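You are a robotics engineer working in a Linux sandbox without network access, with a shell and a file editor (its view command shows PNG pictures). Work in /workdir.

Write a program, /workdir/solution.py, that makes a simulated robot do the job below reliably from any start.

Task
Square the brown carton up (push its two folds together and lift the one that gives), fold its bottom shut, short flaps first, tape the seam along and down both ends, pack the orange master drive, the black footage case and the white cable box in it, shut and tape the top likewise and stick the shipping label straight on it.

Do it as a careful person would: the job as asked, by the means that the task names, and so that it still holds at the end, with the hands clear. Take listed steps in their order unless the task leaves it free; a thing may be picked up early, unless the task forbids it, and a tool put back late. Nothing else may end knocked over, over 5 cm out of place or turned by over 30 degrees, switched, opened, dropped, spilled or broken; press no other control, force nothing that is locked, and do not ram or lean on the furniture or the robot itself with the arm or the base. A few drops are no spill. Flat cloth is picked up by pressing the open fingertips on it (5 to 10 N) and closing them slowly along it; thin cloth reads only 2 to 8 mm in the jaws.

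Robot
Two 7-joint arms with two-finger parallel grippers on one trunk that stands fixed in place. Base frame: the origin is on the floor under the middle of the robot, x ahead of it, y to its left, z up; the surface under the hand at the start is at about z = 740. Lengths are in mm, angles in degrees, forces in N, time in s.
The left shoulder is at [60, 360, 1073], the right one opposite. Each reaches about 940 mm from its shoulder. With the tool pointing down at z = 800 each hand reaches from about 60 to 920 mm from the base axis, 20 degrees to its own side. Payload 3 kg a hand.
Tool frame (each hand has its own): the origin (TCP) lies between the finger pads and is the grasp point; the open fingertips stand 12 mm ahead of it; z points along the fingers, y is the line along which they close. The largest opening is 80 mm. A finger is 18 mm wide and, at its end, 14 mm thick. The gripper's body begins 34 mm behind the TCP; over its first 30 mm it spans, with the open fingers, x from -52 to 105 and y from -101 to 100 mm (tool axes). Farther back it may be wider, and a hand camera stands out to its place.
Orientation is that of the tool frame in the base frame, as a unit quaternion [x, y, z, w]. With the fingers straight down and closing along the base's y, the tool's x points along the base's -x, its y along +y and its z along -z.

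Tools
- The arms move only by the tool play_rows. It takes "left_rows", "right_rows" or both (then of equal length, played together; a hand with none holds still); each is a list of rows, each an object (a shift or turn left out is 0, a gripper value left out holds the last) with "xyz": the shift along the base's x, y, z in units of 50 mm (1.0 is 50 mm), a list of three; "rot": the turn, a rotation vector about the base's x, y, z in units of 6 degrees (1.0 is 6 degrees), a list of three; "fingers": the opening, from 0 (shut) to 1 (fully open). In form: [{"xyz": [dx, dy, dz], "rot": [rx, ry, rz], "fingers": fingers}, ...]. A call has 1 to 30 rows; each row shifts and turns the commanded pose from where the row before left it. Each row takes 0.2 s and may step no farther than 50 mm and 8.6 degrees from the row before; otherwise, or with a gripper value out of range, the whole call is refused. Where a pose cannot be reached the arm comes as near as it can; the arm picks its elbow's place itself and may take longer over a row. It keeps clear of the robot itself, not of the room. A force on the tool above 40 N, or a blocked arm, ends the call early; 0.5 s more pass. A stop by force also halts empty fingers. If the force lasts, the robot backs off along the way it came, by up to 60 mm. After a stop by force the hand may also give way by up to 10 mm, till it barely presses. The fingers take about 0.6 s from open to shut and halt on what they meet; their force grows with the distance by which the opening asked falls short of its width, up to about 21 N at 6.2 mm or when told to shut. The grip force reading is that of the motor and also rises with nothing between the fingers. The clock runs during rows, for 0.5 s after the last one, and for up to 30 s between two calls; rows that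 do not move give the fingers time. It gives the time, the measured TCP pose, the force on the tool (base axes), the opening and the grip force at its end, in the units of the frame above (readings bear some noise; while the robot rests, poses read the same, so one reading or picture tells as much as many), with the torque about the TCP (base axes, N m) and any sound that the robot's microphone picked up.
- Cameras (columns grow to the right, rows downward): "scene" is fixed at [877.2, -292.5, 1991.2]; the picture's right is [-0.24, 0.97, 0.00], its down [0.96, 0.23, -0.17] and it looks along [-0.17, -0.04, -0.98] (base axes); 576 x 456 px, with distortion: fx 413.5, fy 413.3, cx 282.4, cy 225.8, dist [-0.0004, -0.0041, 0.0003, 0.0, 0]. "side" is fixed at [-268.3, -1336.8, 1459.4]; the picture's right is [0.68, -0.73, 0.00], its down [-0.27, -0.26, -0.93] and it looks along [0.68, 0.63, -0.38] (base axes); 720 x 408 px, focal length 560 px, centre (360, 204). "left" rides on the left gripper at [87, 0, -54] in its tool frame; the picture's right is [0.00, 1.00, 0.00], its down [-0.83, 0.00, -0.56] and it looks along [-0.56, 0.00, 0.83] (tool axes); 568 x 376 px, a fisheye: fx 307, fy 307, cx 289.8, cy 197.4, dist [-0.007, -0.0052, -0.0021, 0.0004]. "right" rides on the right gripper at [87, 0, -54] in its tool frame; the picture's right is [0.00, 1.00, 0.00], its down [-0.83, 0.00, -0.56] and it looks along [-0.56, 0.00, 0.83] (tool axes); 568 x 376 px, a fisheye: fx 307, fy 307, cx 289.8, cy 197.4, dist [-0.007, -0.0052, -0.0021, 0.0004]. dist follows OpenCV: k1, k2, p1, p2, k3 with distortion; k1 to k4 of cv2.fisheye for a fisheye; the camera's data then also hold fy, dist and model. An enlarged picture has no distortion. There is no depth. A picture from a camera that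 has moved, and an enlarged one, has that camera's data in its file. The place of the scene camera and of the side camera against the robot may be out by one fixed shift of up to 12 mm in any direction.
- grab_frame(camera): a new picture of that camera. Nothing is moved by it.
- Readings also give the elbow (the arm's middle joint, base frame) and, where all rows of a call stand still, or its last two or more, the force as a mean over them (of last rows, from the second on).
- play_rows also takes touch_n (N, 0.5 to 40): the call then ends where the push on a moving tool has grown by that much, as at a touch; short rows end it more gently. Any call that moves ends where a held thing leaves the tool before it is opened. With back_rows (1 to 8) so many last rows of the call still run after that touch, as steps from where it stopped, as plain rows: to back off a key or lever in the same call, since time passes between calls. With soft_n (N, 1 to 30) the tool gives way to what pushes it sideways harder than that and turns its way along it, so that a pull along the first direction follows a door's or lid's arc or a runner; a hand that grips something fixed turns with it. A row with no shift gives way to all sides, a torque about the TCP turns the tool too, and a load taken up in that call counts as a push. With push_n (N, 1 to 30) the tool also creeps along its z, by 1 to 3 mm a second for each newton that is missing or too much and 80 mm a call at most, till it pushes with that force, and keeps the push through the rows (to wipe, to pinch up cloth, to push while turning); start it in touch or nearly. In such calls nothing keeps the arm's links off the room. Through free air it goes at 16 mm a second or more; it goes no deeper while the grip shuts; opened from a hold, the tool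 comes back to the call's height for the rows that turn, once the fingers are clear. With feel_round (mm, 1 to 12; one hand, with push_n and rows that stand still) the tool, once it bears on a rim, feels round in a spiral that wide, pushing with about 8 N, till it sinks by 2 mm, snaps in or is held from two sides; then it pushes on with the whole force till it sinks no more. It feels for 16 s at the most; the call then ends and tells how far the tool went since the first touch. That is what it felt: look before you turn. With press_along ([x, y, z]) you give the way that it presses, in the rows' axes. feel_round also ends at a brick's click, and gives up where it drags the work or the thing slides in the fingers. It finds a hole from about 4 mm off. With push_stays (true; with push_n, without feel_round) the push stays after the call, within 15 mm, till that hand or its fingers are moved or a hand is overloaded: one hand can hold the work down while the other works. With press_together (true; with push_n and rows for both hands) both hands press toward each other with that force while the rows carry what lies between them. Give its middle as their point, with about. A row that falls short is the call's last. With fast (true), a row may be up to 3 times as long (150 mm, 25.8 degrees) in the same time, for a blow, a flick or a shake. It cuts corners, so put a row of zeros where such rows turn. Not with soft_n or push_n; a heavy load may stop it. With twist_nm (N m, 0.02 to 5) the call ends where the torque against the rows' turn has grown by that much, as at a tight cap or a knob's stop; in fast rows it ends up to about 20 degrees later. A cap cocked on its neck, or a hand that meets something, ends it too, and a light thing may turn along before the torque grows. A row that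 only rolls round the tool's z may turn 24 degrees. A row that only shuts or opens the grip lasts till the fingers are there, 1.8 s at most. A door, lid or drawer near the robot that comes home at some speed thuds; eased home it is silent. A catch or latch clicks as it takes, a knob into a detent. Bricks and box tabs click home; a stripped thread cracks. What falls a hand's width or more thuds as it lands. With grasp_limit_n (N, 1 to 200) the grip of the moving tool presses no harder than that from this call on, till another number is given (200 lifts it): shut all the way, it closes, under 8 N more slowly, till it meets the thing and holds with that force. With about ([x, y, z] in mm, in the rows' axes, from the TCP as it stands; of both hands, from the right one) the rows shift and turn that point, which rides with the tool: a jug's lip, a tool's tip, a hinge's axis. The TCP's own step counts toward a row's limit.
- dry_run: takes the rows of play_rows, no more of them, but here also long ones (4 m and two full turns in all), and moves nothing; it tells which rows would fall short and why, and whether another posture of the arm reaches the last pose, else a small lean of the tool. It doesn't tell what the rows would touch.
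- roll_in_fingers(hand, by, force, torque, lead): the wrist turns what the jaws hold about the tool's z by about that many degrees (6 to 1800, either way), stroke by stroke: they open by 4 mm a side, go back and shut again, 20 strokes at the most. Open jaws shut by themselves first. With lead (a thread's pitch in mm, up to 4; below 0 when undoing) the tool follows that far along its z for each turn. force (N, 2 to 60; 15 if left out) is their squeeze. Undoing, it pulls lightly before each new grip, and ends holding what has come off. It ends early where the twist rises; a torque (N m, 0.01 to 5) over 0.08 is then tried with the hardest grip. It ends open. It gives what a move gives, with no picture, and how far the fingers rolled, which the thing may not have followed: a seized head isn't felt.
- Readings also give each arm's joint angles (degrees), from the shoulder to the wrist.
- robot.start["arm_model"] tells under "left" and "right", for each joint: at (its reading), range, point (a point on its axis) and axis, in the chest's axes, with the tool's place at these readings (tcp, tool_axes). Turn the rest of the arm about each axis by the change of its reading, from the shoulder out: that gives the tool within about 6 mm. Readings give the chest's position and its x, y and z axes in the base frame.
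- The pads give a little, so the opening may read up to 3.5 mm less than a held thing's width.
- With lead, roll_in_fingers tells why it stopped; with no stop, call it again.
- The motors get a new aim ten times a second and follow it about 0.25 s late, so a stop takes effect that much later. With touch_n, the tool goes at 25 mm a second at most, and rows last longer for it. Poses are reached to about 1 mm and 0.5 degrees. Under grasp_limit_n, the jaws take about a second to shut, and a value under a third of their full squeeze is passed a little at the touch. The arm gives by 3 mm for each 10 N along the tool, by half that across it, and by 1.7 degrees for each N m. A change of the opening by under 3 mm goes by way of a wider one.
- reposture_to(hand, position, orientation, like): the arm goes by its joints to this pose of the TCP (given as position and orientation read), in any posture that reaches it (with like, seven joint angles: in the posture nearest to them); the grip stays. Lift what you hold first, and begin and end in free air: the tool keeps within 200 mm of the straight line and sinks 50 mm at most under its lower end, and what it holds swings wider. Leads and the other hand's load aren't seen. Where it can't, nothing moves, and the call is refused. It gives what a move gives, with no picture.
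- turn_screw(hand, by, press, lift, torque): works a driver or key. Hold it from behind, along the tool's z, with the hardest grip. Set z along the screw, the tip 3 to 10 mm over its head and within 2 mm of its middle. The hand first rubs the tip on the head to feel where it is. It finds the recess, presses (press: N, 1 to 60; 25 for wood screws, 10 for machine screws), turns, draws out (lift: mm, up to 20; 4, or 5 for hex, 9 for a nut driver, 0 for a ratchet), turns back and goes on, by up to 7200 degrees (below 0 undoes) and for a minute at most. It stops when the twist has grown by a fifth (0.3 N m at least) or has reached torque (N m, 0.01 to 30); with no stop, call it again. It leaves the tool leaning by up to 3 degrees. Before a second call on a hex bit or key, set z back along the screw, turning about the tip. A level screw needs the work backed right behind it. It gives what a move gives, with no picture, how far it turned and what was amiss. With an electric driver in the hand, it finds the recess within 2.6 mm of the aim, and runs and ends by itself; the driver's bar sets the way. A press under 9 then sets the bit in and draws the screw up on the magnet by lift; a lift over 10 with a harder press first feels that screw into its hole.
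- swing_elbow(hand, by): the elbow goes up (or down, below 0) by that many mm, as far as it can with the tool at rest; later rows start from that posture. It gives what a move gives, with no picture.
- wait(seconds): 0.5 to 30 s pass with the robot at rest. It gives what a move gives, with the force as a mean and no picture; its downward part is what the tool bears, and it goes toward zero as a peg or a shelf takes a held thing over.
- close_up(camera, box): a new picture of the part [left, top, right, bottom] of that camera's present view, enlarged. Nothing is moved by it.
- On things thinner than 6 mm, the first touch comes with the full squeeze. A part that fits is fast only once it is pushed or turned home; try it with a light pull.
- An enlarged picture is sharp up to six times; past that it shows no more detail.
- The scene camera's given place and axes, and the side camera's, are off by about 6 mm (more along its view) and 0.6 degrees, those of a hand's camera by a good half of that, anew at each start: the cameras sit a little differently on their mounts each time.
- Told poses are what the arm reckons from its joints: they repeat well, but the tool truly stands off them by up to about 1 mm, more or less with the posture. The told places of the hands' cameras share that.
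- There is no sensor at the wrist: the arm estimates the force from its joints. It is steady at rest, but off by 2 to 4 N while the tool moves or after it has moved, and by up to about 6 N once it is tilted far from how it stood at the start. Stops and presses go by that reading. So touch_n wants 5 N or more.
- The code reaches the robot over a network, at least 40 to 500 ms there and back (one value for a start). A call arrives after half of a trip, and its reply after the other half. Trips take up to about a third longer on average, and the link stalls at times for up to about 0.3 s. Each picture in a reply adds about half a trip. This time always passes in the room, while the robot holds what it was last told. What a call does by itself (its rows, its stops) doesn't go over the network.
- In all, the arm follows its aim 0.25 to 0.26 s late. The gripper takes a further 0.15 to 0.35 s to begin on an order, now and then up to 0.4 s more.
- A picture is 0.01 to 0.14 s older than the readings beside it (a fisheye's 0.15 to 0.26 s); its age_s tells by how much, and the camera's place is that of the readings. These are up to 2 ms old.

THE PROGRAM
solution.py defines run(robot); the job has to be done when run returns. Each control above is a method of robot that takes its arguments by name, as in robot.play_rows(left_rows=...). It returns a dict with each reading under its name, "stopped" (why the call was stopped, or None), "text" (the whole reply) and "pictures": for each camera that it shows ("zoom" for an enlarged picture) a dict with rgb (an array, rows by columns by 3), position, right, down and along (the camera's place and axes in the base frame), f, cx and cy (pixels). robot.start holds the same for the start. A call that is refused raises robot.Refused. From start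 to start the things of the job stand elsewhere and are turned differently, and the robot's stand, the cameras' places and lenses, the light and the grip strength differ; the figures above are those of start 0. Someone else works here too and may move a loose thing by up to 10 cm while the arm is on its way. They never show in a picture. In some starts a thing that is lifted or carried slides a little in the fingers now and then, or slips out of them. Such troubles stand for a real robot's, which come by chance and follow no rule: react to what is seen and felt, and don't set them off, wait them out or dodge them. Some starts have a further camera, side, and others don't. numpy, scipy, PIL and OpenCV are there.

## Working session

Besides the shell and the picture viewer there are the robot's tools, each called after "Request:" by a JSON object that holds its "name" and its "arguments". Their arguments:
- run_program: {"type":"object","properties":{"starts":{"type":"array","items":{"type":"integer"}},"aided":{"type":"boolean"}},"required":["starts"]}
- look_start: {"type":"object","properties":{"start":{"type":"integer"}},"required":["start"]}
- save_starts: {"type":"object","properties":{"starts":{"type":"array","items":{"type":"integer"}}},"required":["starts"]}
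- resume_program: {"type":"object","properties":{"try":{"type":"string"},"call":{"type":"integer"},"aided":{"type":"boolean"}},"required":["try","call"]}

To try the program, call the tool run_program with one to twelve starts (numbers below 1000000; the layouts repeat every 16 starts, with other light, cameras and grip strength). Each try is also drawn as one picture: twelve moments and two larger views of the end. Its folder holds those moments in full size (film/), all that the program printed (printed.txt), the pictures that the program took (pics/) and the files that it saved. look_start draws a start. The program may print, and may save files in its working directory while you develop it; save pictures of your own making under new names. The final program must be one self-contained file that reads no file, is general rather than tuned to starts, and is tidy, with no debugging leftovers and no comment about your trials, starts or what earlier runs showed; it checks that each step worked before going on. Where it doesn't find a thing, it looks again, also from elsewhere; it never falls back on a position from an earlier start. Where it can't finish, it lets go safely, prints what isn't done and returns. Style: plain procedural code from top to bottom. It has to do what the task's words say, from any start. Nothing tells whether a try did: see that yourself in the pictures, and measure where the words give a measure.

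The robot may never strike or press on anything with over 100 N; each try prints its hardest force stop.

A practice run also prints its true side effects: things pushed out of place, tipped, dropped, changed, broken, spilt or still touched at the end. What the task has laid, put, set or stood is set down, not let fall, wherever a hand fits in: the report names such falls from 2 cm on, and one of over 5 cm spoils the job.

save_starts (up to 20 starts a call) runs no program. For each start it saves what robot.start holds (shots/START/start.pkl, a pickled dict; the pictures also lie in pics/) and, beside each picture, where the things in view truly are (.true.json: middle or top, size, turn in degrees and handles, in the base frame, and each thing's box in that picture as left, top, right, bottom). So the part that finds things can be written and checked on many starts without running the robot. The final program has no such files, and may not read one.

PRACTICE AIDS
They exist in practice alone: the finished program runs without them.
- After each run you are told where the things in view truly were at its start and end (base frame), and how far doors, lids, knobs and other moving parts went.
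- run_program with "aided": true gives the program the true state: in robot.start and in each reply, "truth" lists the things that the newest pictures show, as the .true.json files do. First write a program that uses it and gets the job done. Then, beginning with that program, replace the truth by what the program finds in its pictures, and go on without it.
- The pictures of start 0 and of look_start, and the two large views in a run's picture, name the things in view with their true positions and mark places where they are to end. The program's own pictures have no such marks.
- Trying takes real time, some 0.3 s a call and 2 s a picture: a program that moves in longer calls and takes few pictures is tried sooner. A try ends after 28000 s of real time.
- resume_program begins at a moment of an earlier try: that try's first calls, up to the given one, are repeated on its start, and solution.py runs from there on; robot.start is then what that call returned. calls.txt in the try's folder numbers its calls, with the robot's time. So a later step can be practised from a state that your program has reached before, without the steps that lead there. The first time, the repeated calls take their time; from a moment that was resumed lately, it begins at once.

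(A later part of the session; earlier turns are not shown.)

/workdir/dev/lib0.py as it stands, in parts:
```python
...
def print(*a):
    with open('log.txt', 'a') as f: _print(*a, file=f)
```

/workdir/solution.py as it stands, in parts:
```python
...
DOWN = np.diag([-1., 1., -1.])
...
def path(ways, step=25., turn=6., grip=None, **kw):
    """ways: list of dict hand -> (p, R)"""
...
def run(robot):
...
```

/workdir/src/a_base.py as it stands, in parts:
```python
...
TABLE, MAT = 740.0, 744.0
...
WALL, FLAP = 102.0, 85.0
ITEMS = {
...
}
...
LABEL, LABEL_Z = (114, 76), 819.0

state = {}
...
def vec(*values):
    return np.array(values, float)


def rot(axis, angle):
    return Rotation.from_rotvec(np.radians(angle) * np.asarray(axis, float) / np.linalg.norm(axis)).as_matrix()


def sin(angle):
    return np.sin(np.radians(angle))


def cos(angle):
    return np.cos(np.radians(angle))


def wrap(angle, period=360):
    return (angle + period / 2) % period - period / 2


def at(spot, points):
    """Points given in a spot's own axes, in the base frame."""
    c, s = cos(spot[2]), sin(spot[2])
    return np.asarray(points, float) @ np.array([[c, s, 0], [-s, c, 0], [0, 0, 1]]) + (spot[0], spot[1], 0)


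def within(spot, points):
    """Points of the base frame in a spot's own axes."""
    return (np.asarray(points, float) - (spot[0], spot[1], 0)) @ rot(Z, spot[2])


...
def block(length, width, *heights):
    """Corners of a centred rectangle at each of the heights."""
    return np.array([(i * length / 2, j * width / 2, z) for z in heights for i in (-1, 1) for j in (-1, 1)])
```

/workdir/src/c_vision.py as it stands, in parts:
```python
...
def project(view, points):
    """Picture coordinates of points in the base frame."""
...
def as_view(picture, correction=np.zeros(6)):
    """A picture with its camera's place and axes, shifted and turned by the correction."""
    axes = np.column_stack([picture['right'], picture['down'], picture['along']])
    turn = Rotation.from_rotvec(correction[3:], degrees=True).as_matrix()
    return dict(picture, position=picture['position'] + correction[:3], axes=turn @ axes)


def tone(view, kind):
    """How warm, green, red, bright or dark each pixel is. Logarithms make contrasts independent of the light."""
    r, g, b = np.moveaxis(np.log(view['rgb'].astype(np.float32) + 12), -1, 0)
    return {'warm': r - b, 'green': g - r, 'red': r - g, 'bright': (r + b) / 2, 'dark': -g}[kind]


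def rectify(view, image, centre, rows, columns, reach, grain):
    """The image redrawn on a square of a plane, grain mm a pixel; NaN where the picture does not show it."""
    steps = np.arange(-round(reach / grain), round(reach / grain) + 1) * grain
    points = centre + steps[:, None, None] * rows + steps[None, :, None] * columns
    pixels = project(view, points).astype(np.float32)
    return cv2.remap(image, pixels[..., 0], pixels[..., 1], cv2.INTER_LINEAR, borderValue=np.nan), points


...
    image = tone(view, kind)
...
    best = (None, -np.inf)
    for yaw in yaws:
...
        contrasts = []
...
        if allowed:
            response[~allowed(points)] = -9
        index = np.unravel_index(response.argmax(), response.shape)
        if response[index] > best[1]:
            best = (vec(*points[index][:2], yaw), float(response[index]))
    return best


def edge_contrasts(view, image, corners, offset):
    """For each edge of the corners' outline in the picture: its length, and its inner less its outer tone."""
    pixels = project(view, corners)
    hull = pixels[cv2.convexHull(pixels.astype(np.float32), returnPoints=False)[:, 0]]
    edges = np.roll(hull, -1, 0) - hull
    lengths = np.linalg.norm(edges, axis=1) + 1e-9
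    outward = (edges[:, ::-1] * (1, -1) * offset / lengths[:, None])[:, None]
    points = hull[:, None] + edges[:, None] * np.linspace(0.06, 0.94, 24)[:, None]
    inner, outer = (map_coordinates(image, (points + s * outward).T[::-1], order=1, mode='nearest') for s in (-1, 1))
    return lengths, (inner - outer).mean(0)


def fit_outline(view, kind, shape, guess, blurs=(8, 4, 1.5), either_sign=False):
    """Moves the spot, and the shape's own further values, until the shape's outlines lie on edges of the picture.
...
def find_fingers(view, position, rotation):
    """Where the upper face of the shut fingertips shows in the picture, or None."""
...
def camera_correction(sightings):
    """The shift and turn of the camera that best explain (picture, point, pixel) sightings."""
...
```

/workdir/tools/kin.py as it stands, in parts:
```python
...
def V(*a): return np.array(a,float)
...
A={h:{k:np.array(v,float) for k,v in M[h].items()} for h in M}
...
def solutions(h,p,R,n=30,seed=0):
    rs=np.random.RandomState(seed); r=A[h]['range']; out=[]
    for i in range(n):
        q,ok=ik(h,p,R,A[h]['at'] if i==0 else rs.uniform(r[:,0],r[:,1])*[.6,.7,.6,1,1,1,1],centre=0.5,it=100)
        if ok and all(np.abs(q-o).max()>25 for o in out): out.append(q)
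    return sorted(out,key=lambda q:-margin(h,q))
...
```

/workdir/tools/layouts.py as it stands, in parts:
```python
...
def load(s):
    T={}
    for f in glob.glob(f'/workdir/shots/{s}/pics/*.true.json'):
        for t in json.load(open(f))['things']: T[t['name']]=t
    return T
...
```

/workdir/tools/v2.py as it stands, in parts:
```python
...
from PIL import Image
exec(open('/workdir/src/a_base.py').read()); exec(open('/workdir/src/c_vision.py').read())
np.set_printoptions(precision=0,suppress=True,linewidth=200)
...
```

View /workdir/pics/m.png

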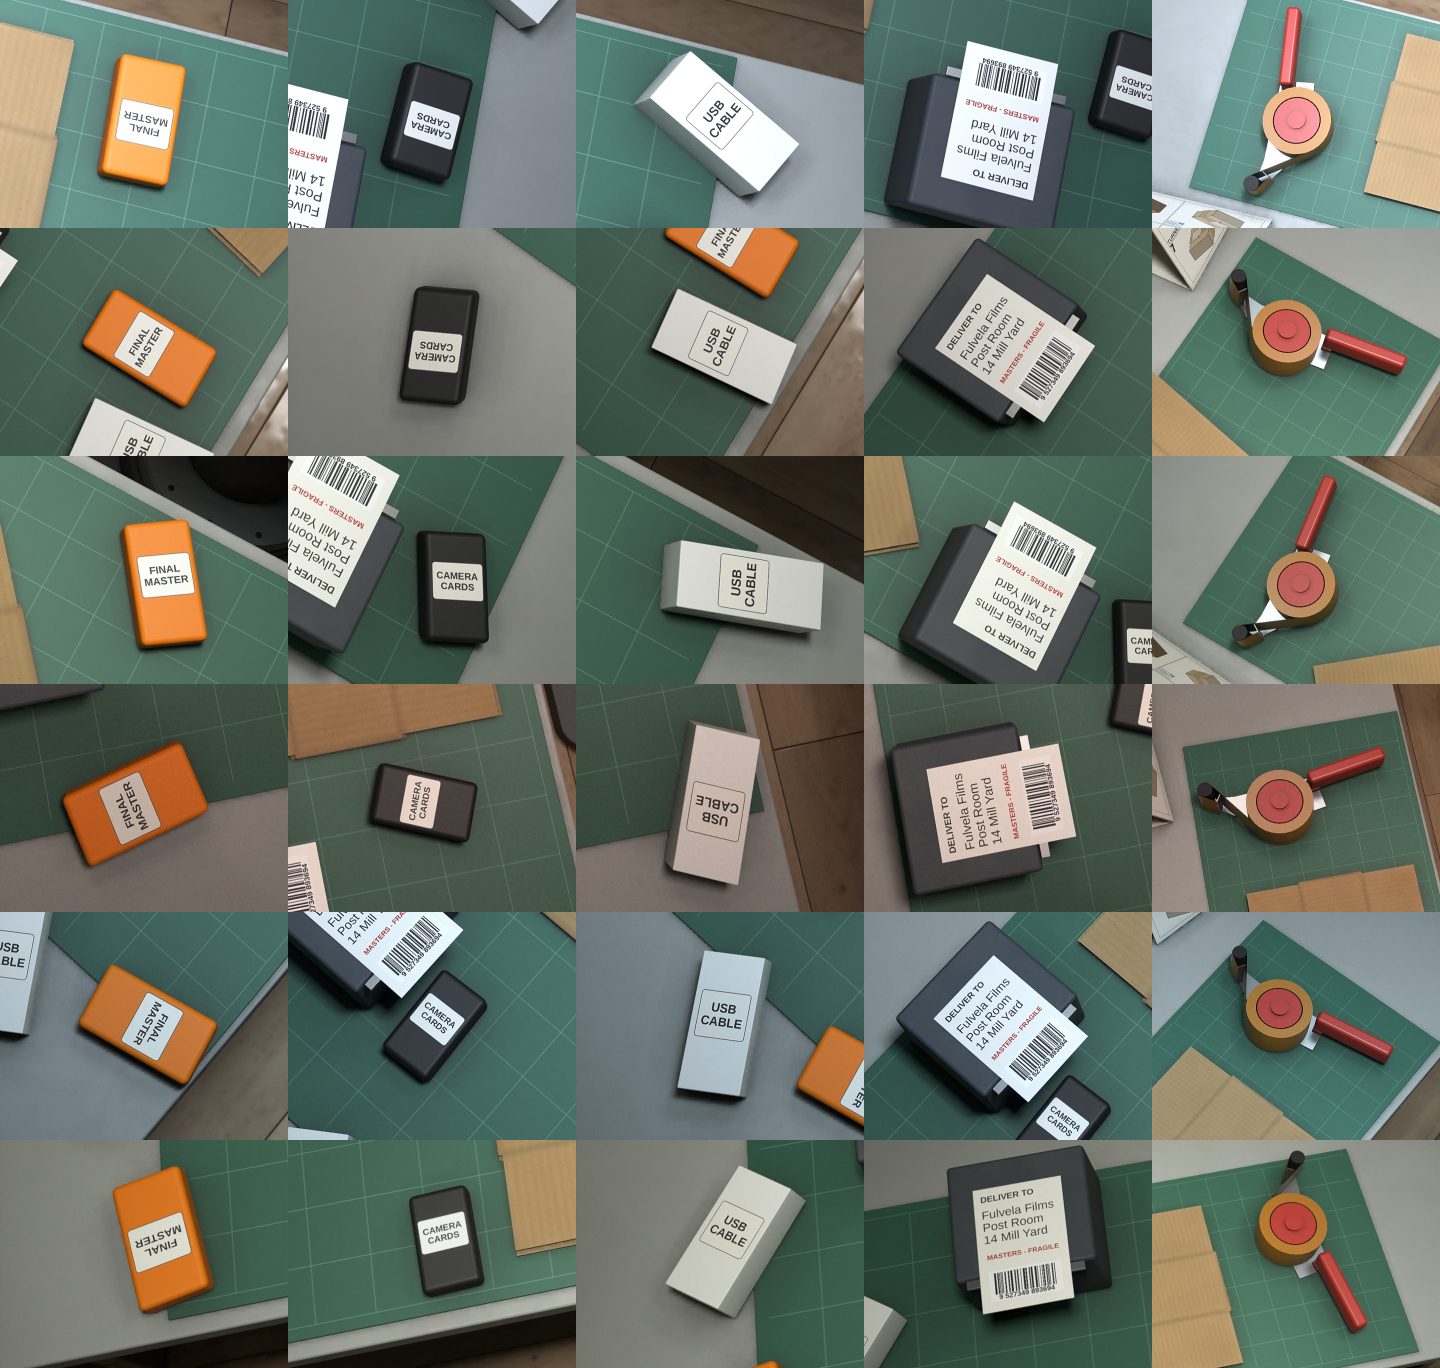

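```bash
cd /workdir; python3 - <<'E'
s=open('src/c_vision.py').read()
a=s.index('def find_rectangle'); b=s.index('def edge_contrasts')
s=s[:a]+'''def find_patches(view, kind, patches, centre, reach, yaws=range(-90, 90, 6), allowed=None, grain=3):
    """Spot and contrast of the best match for level rectangles (u, v, length, width) that stand out on all sides."""
    image = tone(view, kind)
    margin = np.abs(patches).max() + 5 * grain
    best = (None, -np.inf)
    for yaw in yaws:
        flat, points = rectify(view, image, centre, rot(Z, yaw) @ X, rot(Z, yaw) @ Y, reach + margin, grain)
        inner, outer = np.nan_to_num(flat, nan=image.min()), np.nan_to_num(flat, nan=np.median(image))
        contrasts = []
        for patch in np.array(patches) / grain:
            half = np.round(patch[2:] / 2).astype(int)
            for step, size in (((1, 0), (2 * half[1] - 1, 3)), ((0, 1), (3, 2 * half[0] - 1))):
                bands = cv2.blur(inner, size), cv2.blur(outer, size)
                for sign in (-1, 1):
                    inside, outside = (np.roll(band, -np.round(patch[:2] + sign * (half + gap) * step).astype(int), (0, 1))
                                       for band, gap in zip(bands, (-2, 3)))
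                    contrasts.append(inside - outside)
        response = np.sort(contrasts, 0)[:len(contrasts) // 2].mean(0)
        response[np.linalg.norm(points - centre, axis=-1) > reach] = -9
        if allowed:
            response[~allowed(points)] = -9
        index = np.unravel_index(response.argmax(), response.shape)
        if response[index] > best[1]:
            best = (vec(*points[index][:2], yaw), float(response[index]))
    return best


'''+s[b:]
s=s.replace("FINGER_FACE = vec(9, 0, 0)\n","")
open('src/c_vision.py','w').write(s)
s=open('src/a_base.py').read()
a=s.index('ITEMS = {'); b=s.index('LABEL, LABEL_Z')
s=s[:a]+'''ITEMS = {
    'orange master drive': dict(size=(105, 56, 22), tone='warm', mark=(34, 48), rounding=4),
    'black footage case': dict(size=(85, 50, 24), tone='dark', mark=(29, 42), rounding=4),
    'white cable box': dict(size=(110, 52, 32), tone='bright', mark=(110, 52), rounding=0),
}
FINGER_FACE = np.array([9.0, 0.0, 2.0])
'''+s[b:]
open('src/a_base.py','w').write(s)
E
cat > tools/v1.py <<'E'
import pickle,time
from PIL import Image
exec(open('/workdir/src/a_base.py').read()); exec(open('/workdir/src/c_vision.py').read())
np.set_printoptions(precision=1,suppress=True,linewidth=200)
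def item_patches(it):
    (l,w,h),m=it['size'],it['mark'][0]
    return [(0,0,l,w)] if m==l else [(s*(l+m)/4,0,(l-m)/2,w) for s in (-1,1)]
def item_shape(it,z):
    (l,w,h),r=it['size'],it['rounding']
    return lambda:[np.vstack([block(l,w,z+r,z+h-r),block(l-2*r,w-2*r,z,z+h)]),block(*it['mark'],z+h)]
def draw(view,parts,v):
    im=view['rgb'].copy()
    for p in parts: cv2.polylines(im,[(cv2.convexHull(project(view,at(v,p)).astype(np.float32))*16).astype(np.int32)],True,(0,255,255),1,cv2.LINE_AA,4)
    return im
ims=[]
for s in (0,3,9,10,12,15):
    d=pickle.load(open(f'/workdir/runs/029_start{s}/data.pkl','rb')); T=d['truth']; si=[]; lk=[]; t0=time.time()
    for (p,R),c in d['pads']:
        px=find_fingers(as_view(c),p,R); lk.append(round(state['likeness'],2))
        if px is not None: si.append((c,p+R@FINGER_FACE,px))
    cor=camera_correction(si); print(s)
    sc=as_view(d['scene'],cor)
    m,q=find_patches(sc,'green',[(0,0,370,960)],vec(600,-240,MAT),300,range(-10,11,2),grain=6)
    m2,q2=fit_outline(sc,'green',lambda:[block(370,960,MAT)],m,(8,4))
    print('  mat',m2[:2]-T['green packing mat']['centre'][:2],m2[2].round(1),round(q,2),round(q2,2))
    l,q=find_patches(sc,'bright',[(0,0,*LABEL)],at(m2,(90,310,LABEL_Z)),120,range(-30,31,5))
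    l2,q2=fit_outline(as_view(d['items']['shipping label'],cor),'bright',lambda:[block(*LABEL,LABEL_Z)],l,(4,1.5))
    print('  label',l2[:2]-T['shipping label']['centre'][:2],l2[2].round(1),round(q,2),round(q2,2))
    for n,it in ITEMS.items():
        t=T[n]
        ok=lambda P:(within(m2,P)[...,0]>-190)&(np.abs(within(l2,P)[...,:2]-(26,0)).max(-1)>70)&(within(m2,P)[...,1]>100)
        a,q=find_patches(sc,it['tone'],item_patches(it),at(m2,(0,420,MAT+it['size'][2]-2)),380,allowed=ok)
        _,q3=find_patches(sc,it['tone'],item_patches(it),at(m2,(0,420,MAT+it['size'][2]-2)),380,allowed=lambda P:ok(P)&(np.linalg.norm(P[...,:2]-a[:2],axis=-1)>80))
        z=t['foot_top_z'][0]; v=as_view(d['items'][n],cor)
        b,q2=fit_outline(v,it['tone'],item_shape(it,z),a,(3,1),True)
        print('  ',n[:6],a[:2]-t['centre'][:2],round(q,2),round(q3,2),b[:2]-t['centre'][:2],round(wrap(b[2]-t['yaw']-90,180),1),round(q2,2),t['tilt'])
        if s==3: ims.append(draw(v,item_shape(it,z)(),b))
    g,q=find_patches(sc,'red',[(-227,35,131,24),(-105,60,66,66)],at(m2,(150,-350,785)),250,range(-60,61,5))
    ring=lambda r,z:np.array([(-105+r*cos(a),60+r*sin(a),z) for a in range(0,360,15)])
    sh=lambda:[block(131,24,755,777)+(-227.5,35,0),ring(37,792)]
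    v=as_view(d['zooms'][0],cor); g2,q2=fit_outline(v,'red',sh,g,(4,1.5))
    print('   gun',g,g2,within(m2,(*g2[:2],0)),round(q,2),round(q2,2))
    if s in(0,3,15): ims.append(draw(v,sh()+[ring(12,791)+(105,-60,0)],g2))
    c,q=find_patches(sc,'warm',[(0,0,410,272)],at(m2,(0,0,755)),250,range(-90,90,3),grain=6)
    v=as_view(d['zooms'][1],cor); c2,q2=fit_outline(v,'warm',lambda:[block(410,272,745,756)],c,(8,4,2))
    t=T['brown carton']; tc=at((*t['centre'][:2],t['yaw']),(85,0,0))
    print('   carton',c[:2]-tc[:2],c2[:2]-tc[:2],round(wrap(c2[2]-t['yaw'],180),1),round(q,2),round(q2,2))
    if s in(0,3,9): ims.append(draw(v,[block(410,272,745,756)],c2))
    print('  time',round(time.time()-t0,1))
ims=[cv2.resize(i,(576,456)) for i in ims]
Image.fromarray(np.vstack([np.hstack(ims[i:i+3]) for i in (0,3,6)])).save('/workdir/pics/m.png')
E
python3 tools/v1.py
```

```text
0
  mat [-0.5  0.9] -0.0 0.25 0.2
  label [ 0.7 -0.5] -0.0 0.75 0.47
   orange [ 5.9 -2.1] 0.78 0.19 [4.2 0.4] 0.1 0.32 0
   black  [ 3.  -4.7] 0.43 0.09 [4.2 0.2] 0.1 0.39 0
   white  [ 0.7 -0.9] 0.55 0.31 [0.6 0.1] -0.2 0.34 0
   gun [ 790.2 -596.1    5. ] [ 785.2 -598.     5.4] [ 149.  -396.7    0. ] 0.23 0.17
   carton [2.5 0.9] [-0.  -0.7] -0.2 0.59 0.28
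  time 6.1
3
  mat [ 0.1 -0.2] -0.1 0.23 0.13
  label [1.3 0.2] -0.1 0.89 0.48
   orange [ 2.7 -0.2] 0.73 0.07 [5.5 0.3] -0.0 0.37 0
   black  [-4.5  1.7] 0.73 0.13 [-0.2  4.1] -0.1 0.38 0
   white  [-1.5  0.7] 0.77 0.28 [1.  0.6] -0.4 0.47 0
   gun [ 700.9 -559.1    5. ] [ 701.8 -544.    11. ] [ 157.3 -373.5    0. ] 0.34 0.33
   carton [0.2 4.6] [0.8 0.4] -0.1 0.42 0.27
  time 5.8
9
  mat [0.5 0.7] -0.1 0.18 0.15
  label [ 0.7 -0.1] -0.1 0.92 0.47
   orange [ 0.5 -1.2] 0.82 0.04 [-1.7 -1.4] -0.0 0.34 0
   black  [ 1.9 -6.7] 0.43 0.14 [-2.5 -2. ] -0.3 0.37 0
   white  [-1.  -3.5] 0.69 0.42 [1.3 0.1] 0.4 0.41 0
   gun [ 699.6 -696.1   10. ] [ 700.9 -690.4   11. ] [ 156.  -370.9    0. ] 0.28 0.28
   carton [-3.7  4. ] [ 0.8 -0.3] 0.0 0.5 0.26
  time 5.8
10
  mat [-1.8  1.1] -0.4 0.19 0.15
  label [ 0.5 -0.5] -0.3 0.92 0.47
   orange [3.1 1.7] 0.97 0.05 [3.8 0.4] -0.5 0.33 0
   black  [3.4 0.4] 0.33 0.1 [4.2 0.3] -0.0 0.33 0
   white  [ 1.3 -1.5] 0.67 0.16 [ 0.4 -0. ] 0.2 0.36 0
   gun [ 737.  -545.9    5. ] [ 740.9 -529.9   10.7] [ 157.5 -372.8    0. ] 0.31 0.3
   carton [1.2 1.1] [0. 0.] -0.3 0.6 0.28
  time 5.8
12
  mat [-1.2  0.3] 0.7 0.25 0.19
  label [-0.9 -0.3] 0.7 1.0 0.48
   orange [-2.3 -0.5] 0.89 0.06 [-0.4 -1.4] -0.1 0.38 0
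   black  [-0.6 -2. ] 0.33 0.15 [ 0.1 -5.2] -0.2 0.38 0
   white  [ 0.1 -2. ] 0.55 0.26 [ 0.2 -0.8] 0.8 0.38 2
   gun [ 699.2 -654.5    5. ] [ 702.6 -637.4   11.8] [ 159.5 -371.5    0. ] 0.38 0.37
   carton [1.3 1.3] [-0.9  0.2] 0.1 0.63 0.31
  time 5.8
15
  mat [-0.4  0.6] 0.1 0.25 0.19
  label [0.7 0.2] 0.1 1.03 0.49
   orange [-3.6 -3.2] 1.25 0.07 [ 0.  -0.3] 0.7 0.36 0
   black  [-61.1 -17. ] 0.36 0.16 [-61.3  -2.6] 0.1 0.17 0
   white  [-0.9 -5.4] 0.46 0.28 [1.6 1.7] 1.1 0.35 4
   gun [ 751.4 -607.9    5. ] [ 755.2 -591.2   11.1] [ 160.2 -371.9    0. ] 0.4 0.36
   carton [2.6 0.6] [ 0.3 -0.7] 0.6 0.64 0.3
  time 6.0
```

View /workdir/pics/m.png

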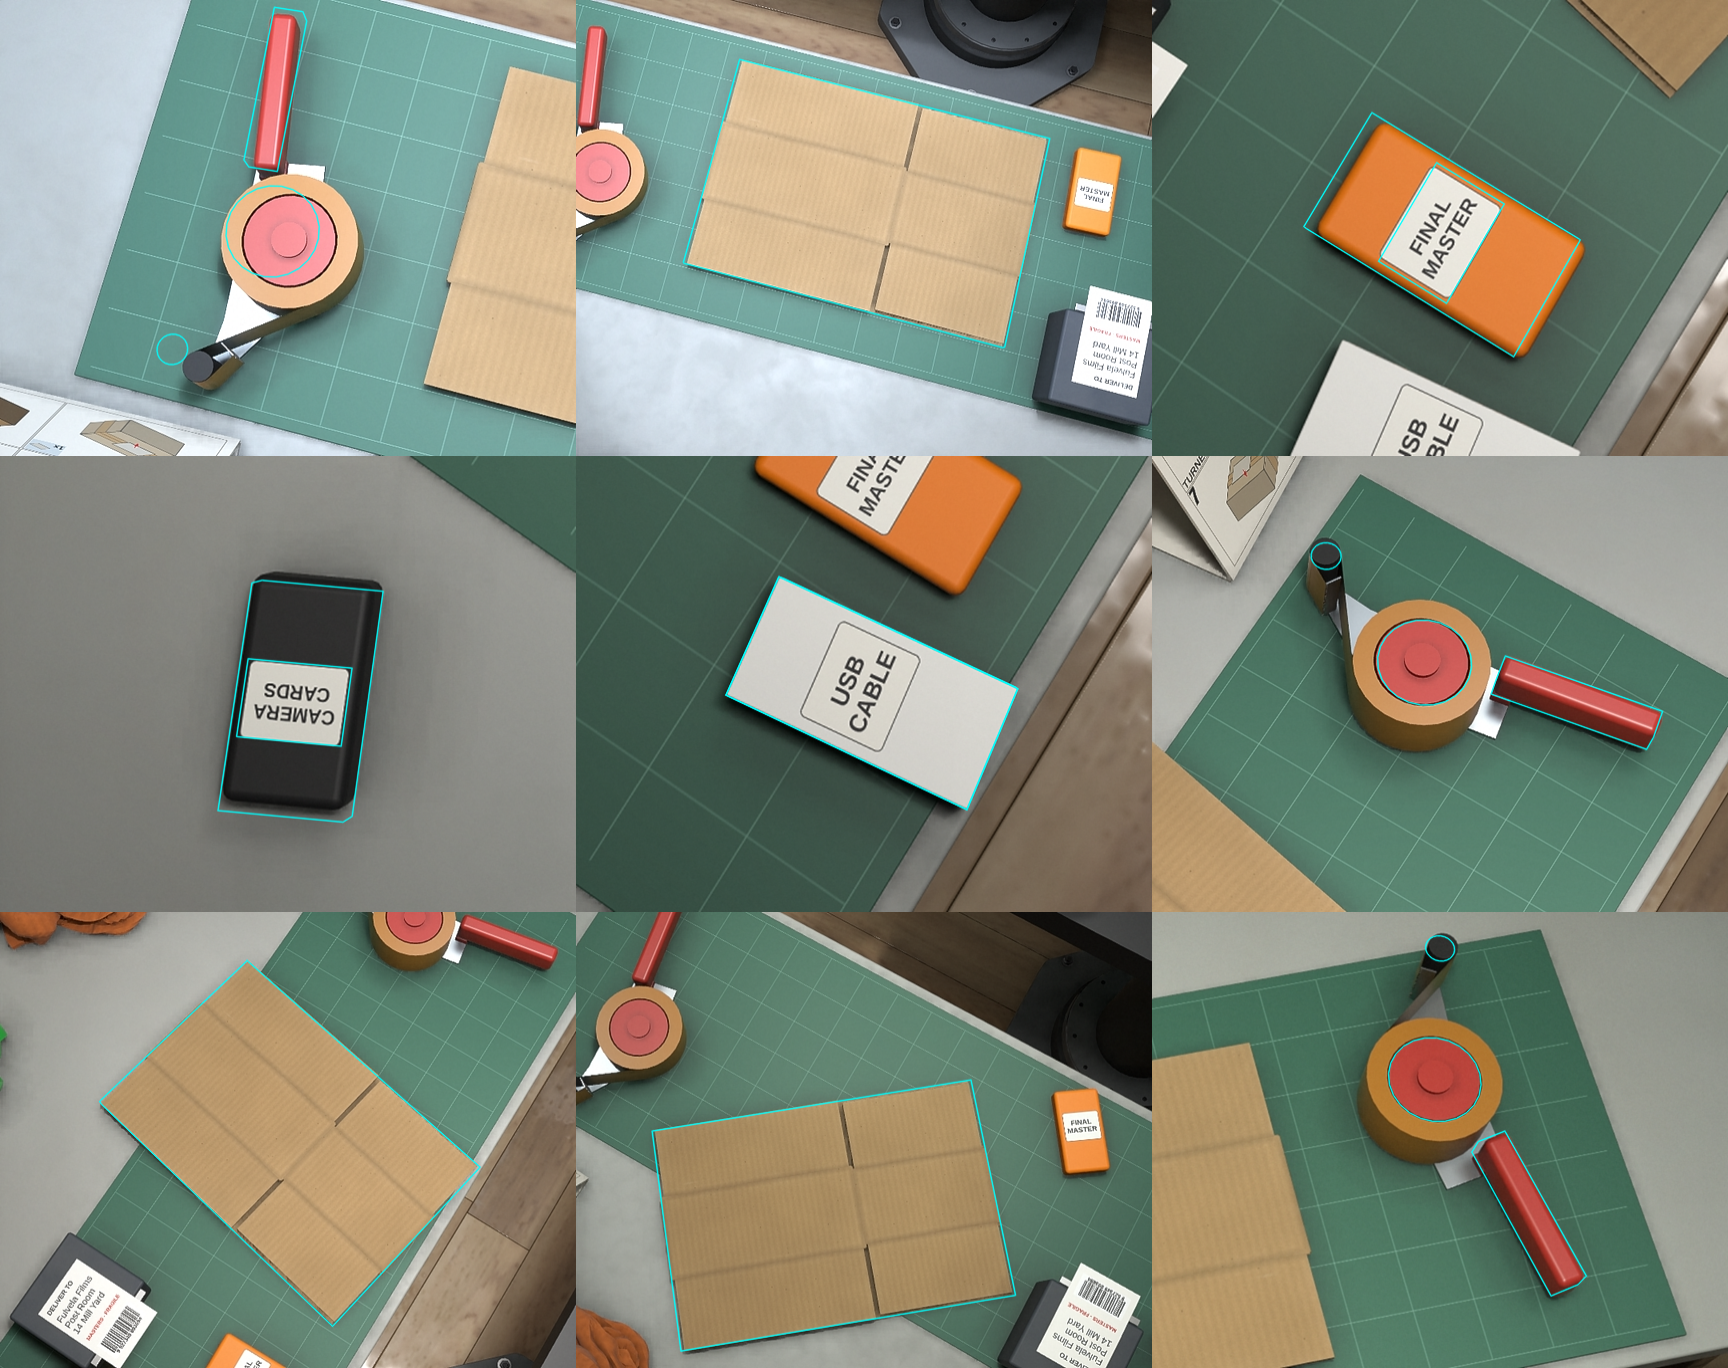

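```bash
cd /workdir
python3 - <<E
s=open('/workdir/runs/028_start2/solution.py').read()
print(s[s.rfind("def run(robot)"):])
s=open('/workdir/runs/017_start2/solution.py').read()
print(s[s.rfind("def run(robot)"):][:700])
E
cat runs/028_start2/log.txt | cut -c1-170; head -5 runs/029_start0/calls.txt | cut -c1-200; python3 -c "
import sys; sys.path.insert(0,'tools')
from kin import *
print(A['left']['range'].T, A['right']['range'].T)
for h,s in (('left',1),('right',-1)): print(solutions(h,V(150,740*s,1120),rot(Z,75*s)@DOWN,n=1))"
```

```text
def run(robot):
    init(robot,87); t0=time.time()
    c0=V(594,-303,927); S['cmd']={h:short(h,c0,125,50,off=-2) for h in HANDS}
    for hold in (0,0,0,25):
        path([{h:short(h,c0,a,50,off=-2) for h in HANDS} for a in (125,)],step=8)
        path([{h:(None,None) for h in HANDS}],grip={'left':40,'right':40}); grab('right'); show('bent',parts='lbf rbf')
        if hold: wait(hold)
        path([{h:(None,None) for h in HANDS}],grip={'left':80,'right':80})
        path([{h:short(h,c0,a,50) for h in HANDS} for a in (110,90,70)],step=8); show(f'rest {hold}',parts='lbf rbf')
        if not hold: path([{h:short(h,c0,a,50) for h in HANDS} for a in (90,110)],step=8)

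def run(robot):
    init(robot,79); t0=time.time()
    c0=V(594,-303,927)
    path([{h:(cmd(h)[0]+V(0,s*30,120),None) for h,s in SIDE.items()}],grip={'left':0,'right':0})
    def st(h,a,r=50,ln=20,off=0):
        s=SIDE[h]; R=rot(X,-ln*s)@DOWN; t=np.radians(a)
        P=c0+V(29+2*s,s*(121.8-r*np.sin(t)+(2+off)*np.cos(t)),r*np.cos(t)+(2+off)*np.sin(t))
        n=V(0,s*np.cos(t),np.sin(t)); sup=max(-n@(R@V(0,y,0)) for y in(-14,14))
        return (P+n*sup-R@V(0,0,12),R)
    for h in HANDS: p,R=st(h,0,off=20); repost(h,p+V(0,0,80),R,like=[0,20,0,100,0,60,0])
    show('re'); print(S['r']['left_joint angles'],S['r']['right_joint angles'])
    path([{h:st(h,0,off=20) for h in HANDS}])
    path([{h
[91] bent |l 622,-186,902 d-1.5,-3.0,0.7 F1,-3,2 o40.6 |r 623,-420,900 d-0.4,2.9,-0.6 F-0,5,2 o40.6 C 507,-301,880 y-91 t90 lbf=140 rbf=144 
[93] rest 0 |l 622,-174,946 F1,1,1 |r 622,-432,945 F-1,2,-1 C 507,-301,880 y-90 t90 lbf=76 rbf=78 
[97] bent |l 622,-185,901 d-1.3,-2.3,-0.2 F0,-3,1 o40.6 |r 623,-420,900 d-0.3,2.4,-1.3 F-1,5,1 o40.6 C 507,-303,880 y-90 t90 lbf=144 rbf=143 
[99] rest 0 |l 623,-174,946 F0,1,1 |r 622,-432,945 F-0,2,-0 C 507,-303,880 y-90 t90 lbf=81 rbf=82 
[103] bent |l 622,-185,900 d-1.2,-1.7,-0.6 F0,-2,2 o40.6 |r 622,-421,901 d-0.6,1.8,-0.2 F0,5,1 o40.6 C 506,-304,880 y-90 t90 lbf=145 rbf=142 
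[105] rest 0 |l 623,-174,945 F1,2,1 |r 623,-432,944 F-1,2,-0 C 507,-304,880 y-90 t90 lbf=84 rbf=84 
[109] bent |l 622,-185,902 d-1.0,-2.0,1.4 F0,-3,1 o40.6 |r 622,-421,900 d-0.6,1.6,-0.9 F1,5,2 o40.3 C 506,-305,880 y-89 t90 lbf=144 rbf=143 
[112] rest 25 |l 623,-173,945 F1,2,0 |r 622,-432,944 F-0,2,1 C 506,-305,880 y-89 t90 lbf=87 rbf=86 
1 4.0 s play_rows
2 4.2 s grab_frame
3 4.4 s close_up
4 4.6 s close_up
5 4.8 s close_up
[[-164.  -99. -164.    6. -164.  -33. -209.]
 [ 164.   99.  164.  174.  164.  179.  119.]] [[-164.  -99. -164.    6. -164.  -33. -209.]
 [ 164.   99.  164.  174.  164.  179.  119.]]
[array([-38., -36., -33., 140., -19.,  72.,  16.])]
[array([-34., -38., -36., 140., -22.,  73.,  18.])]
```

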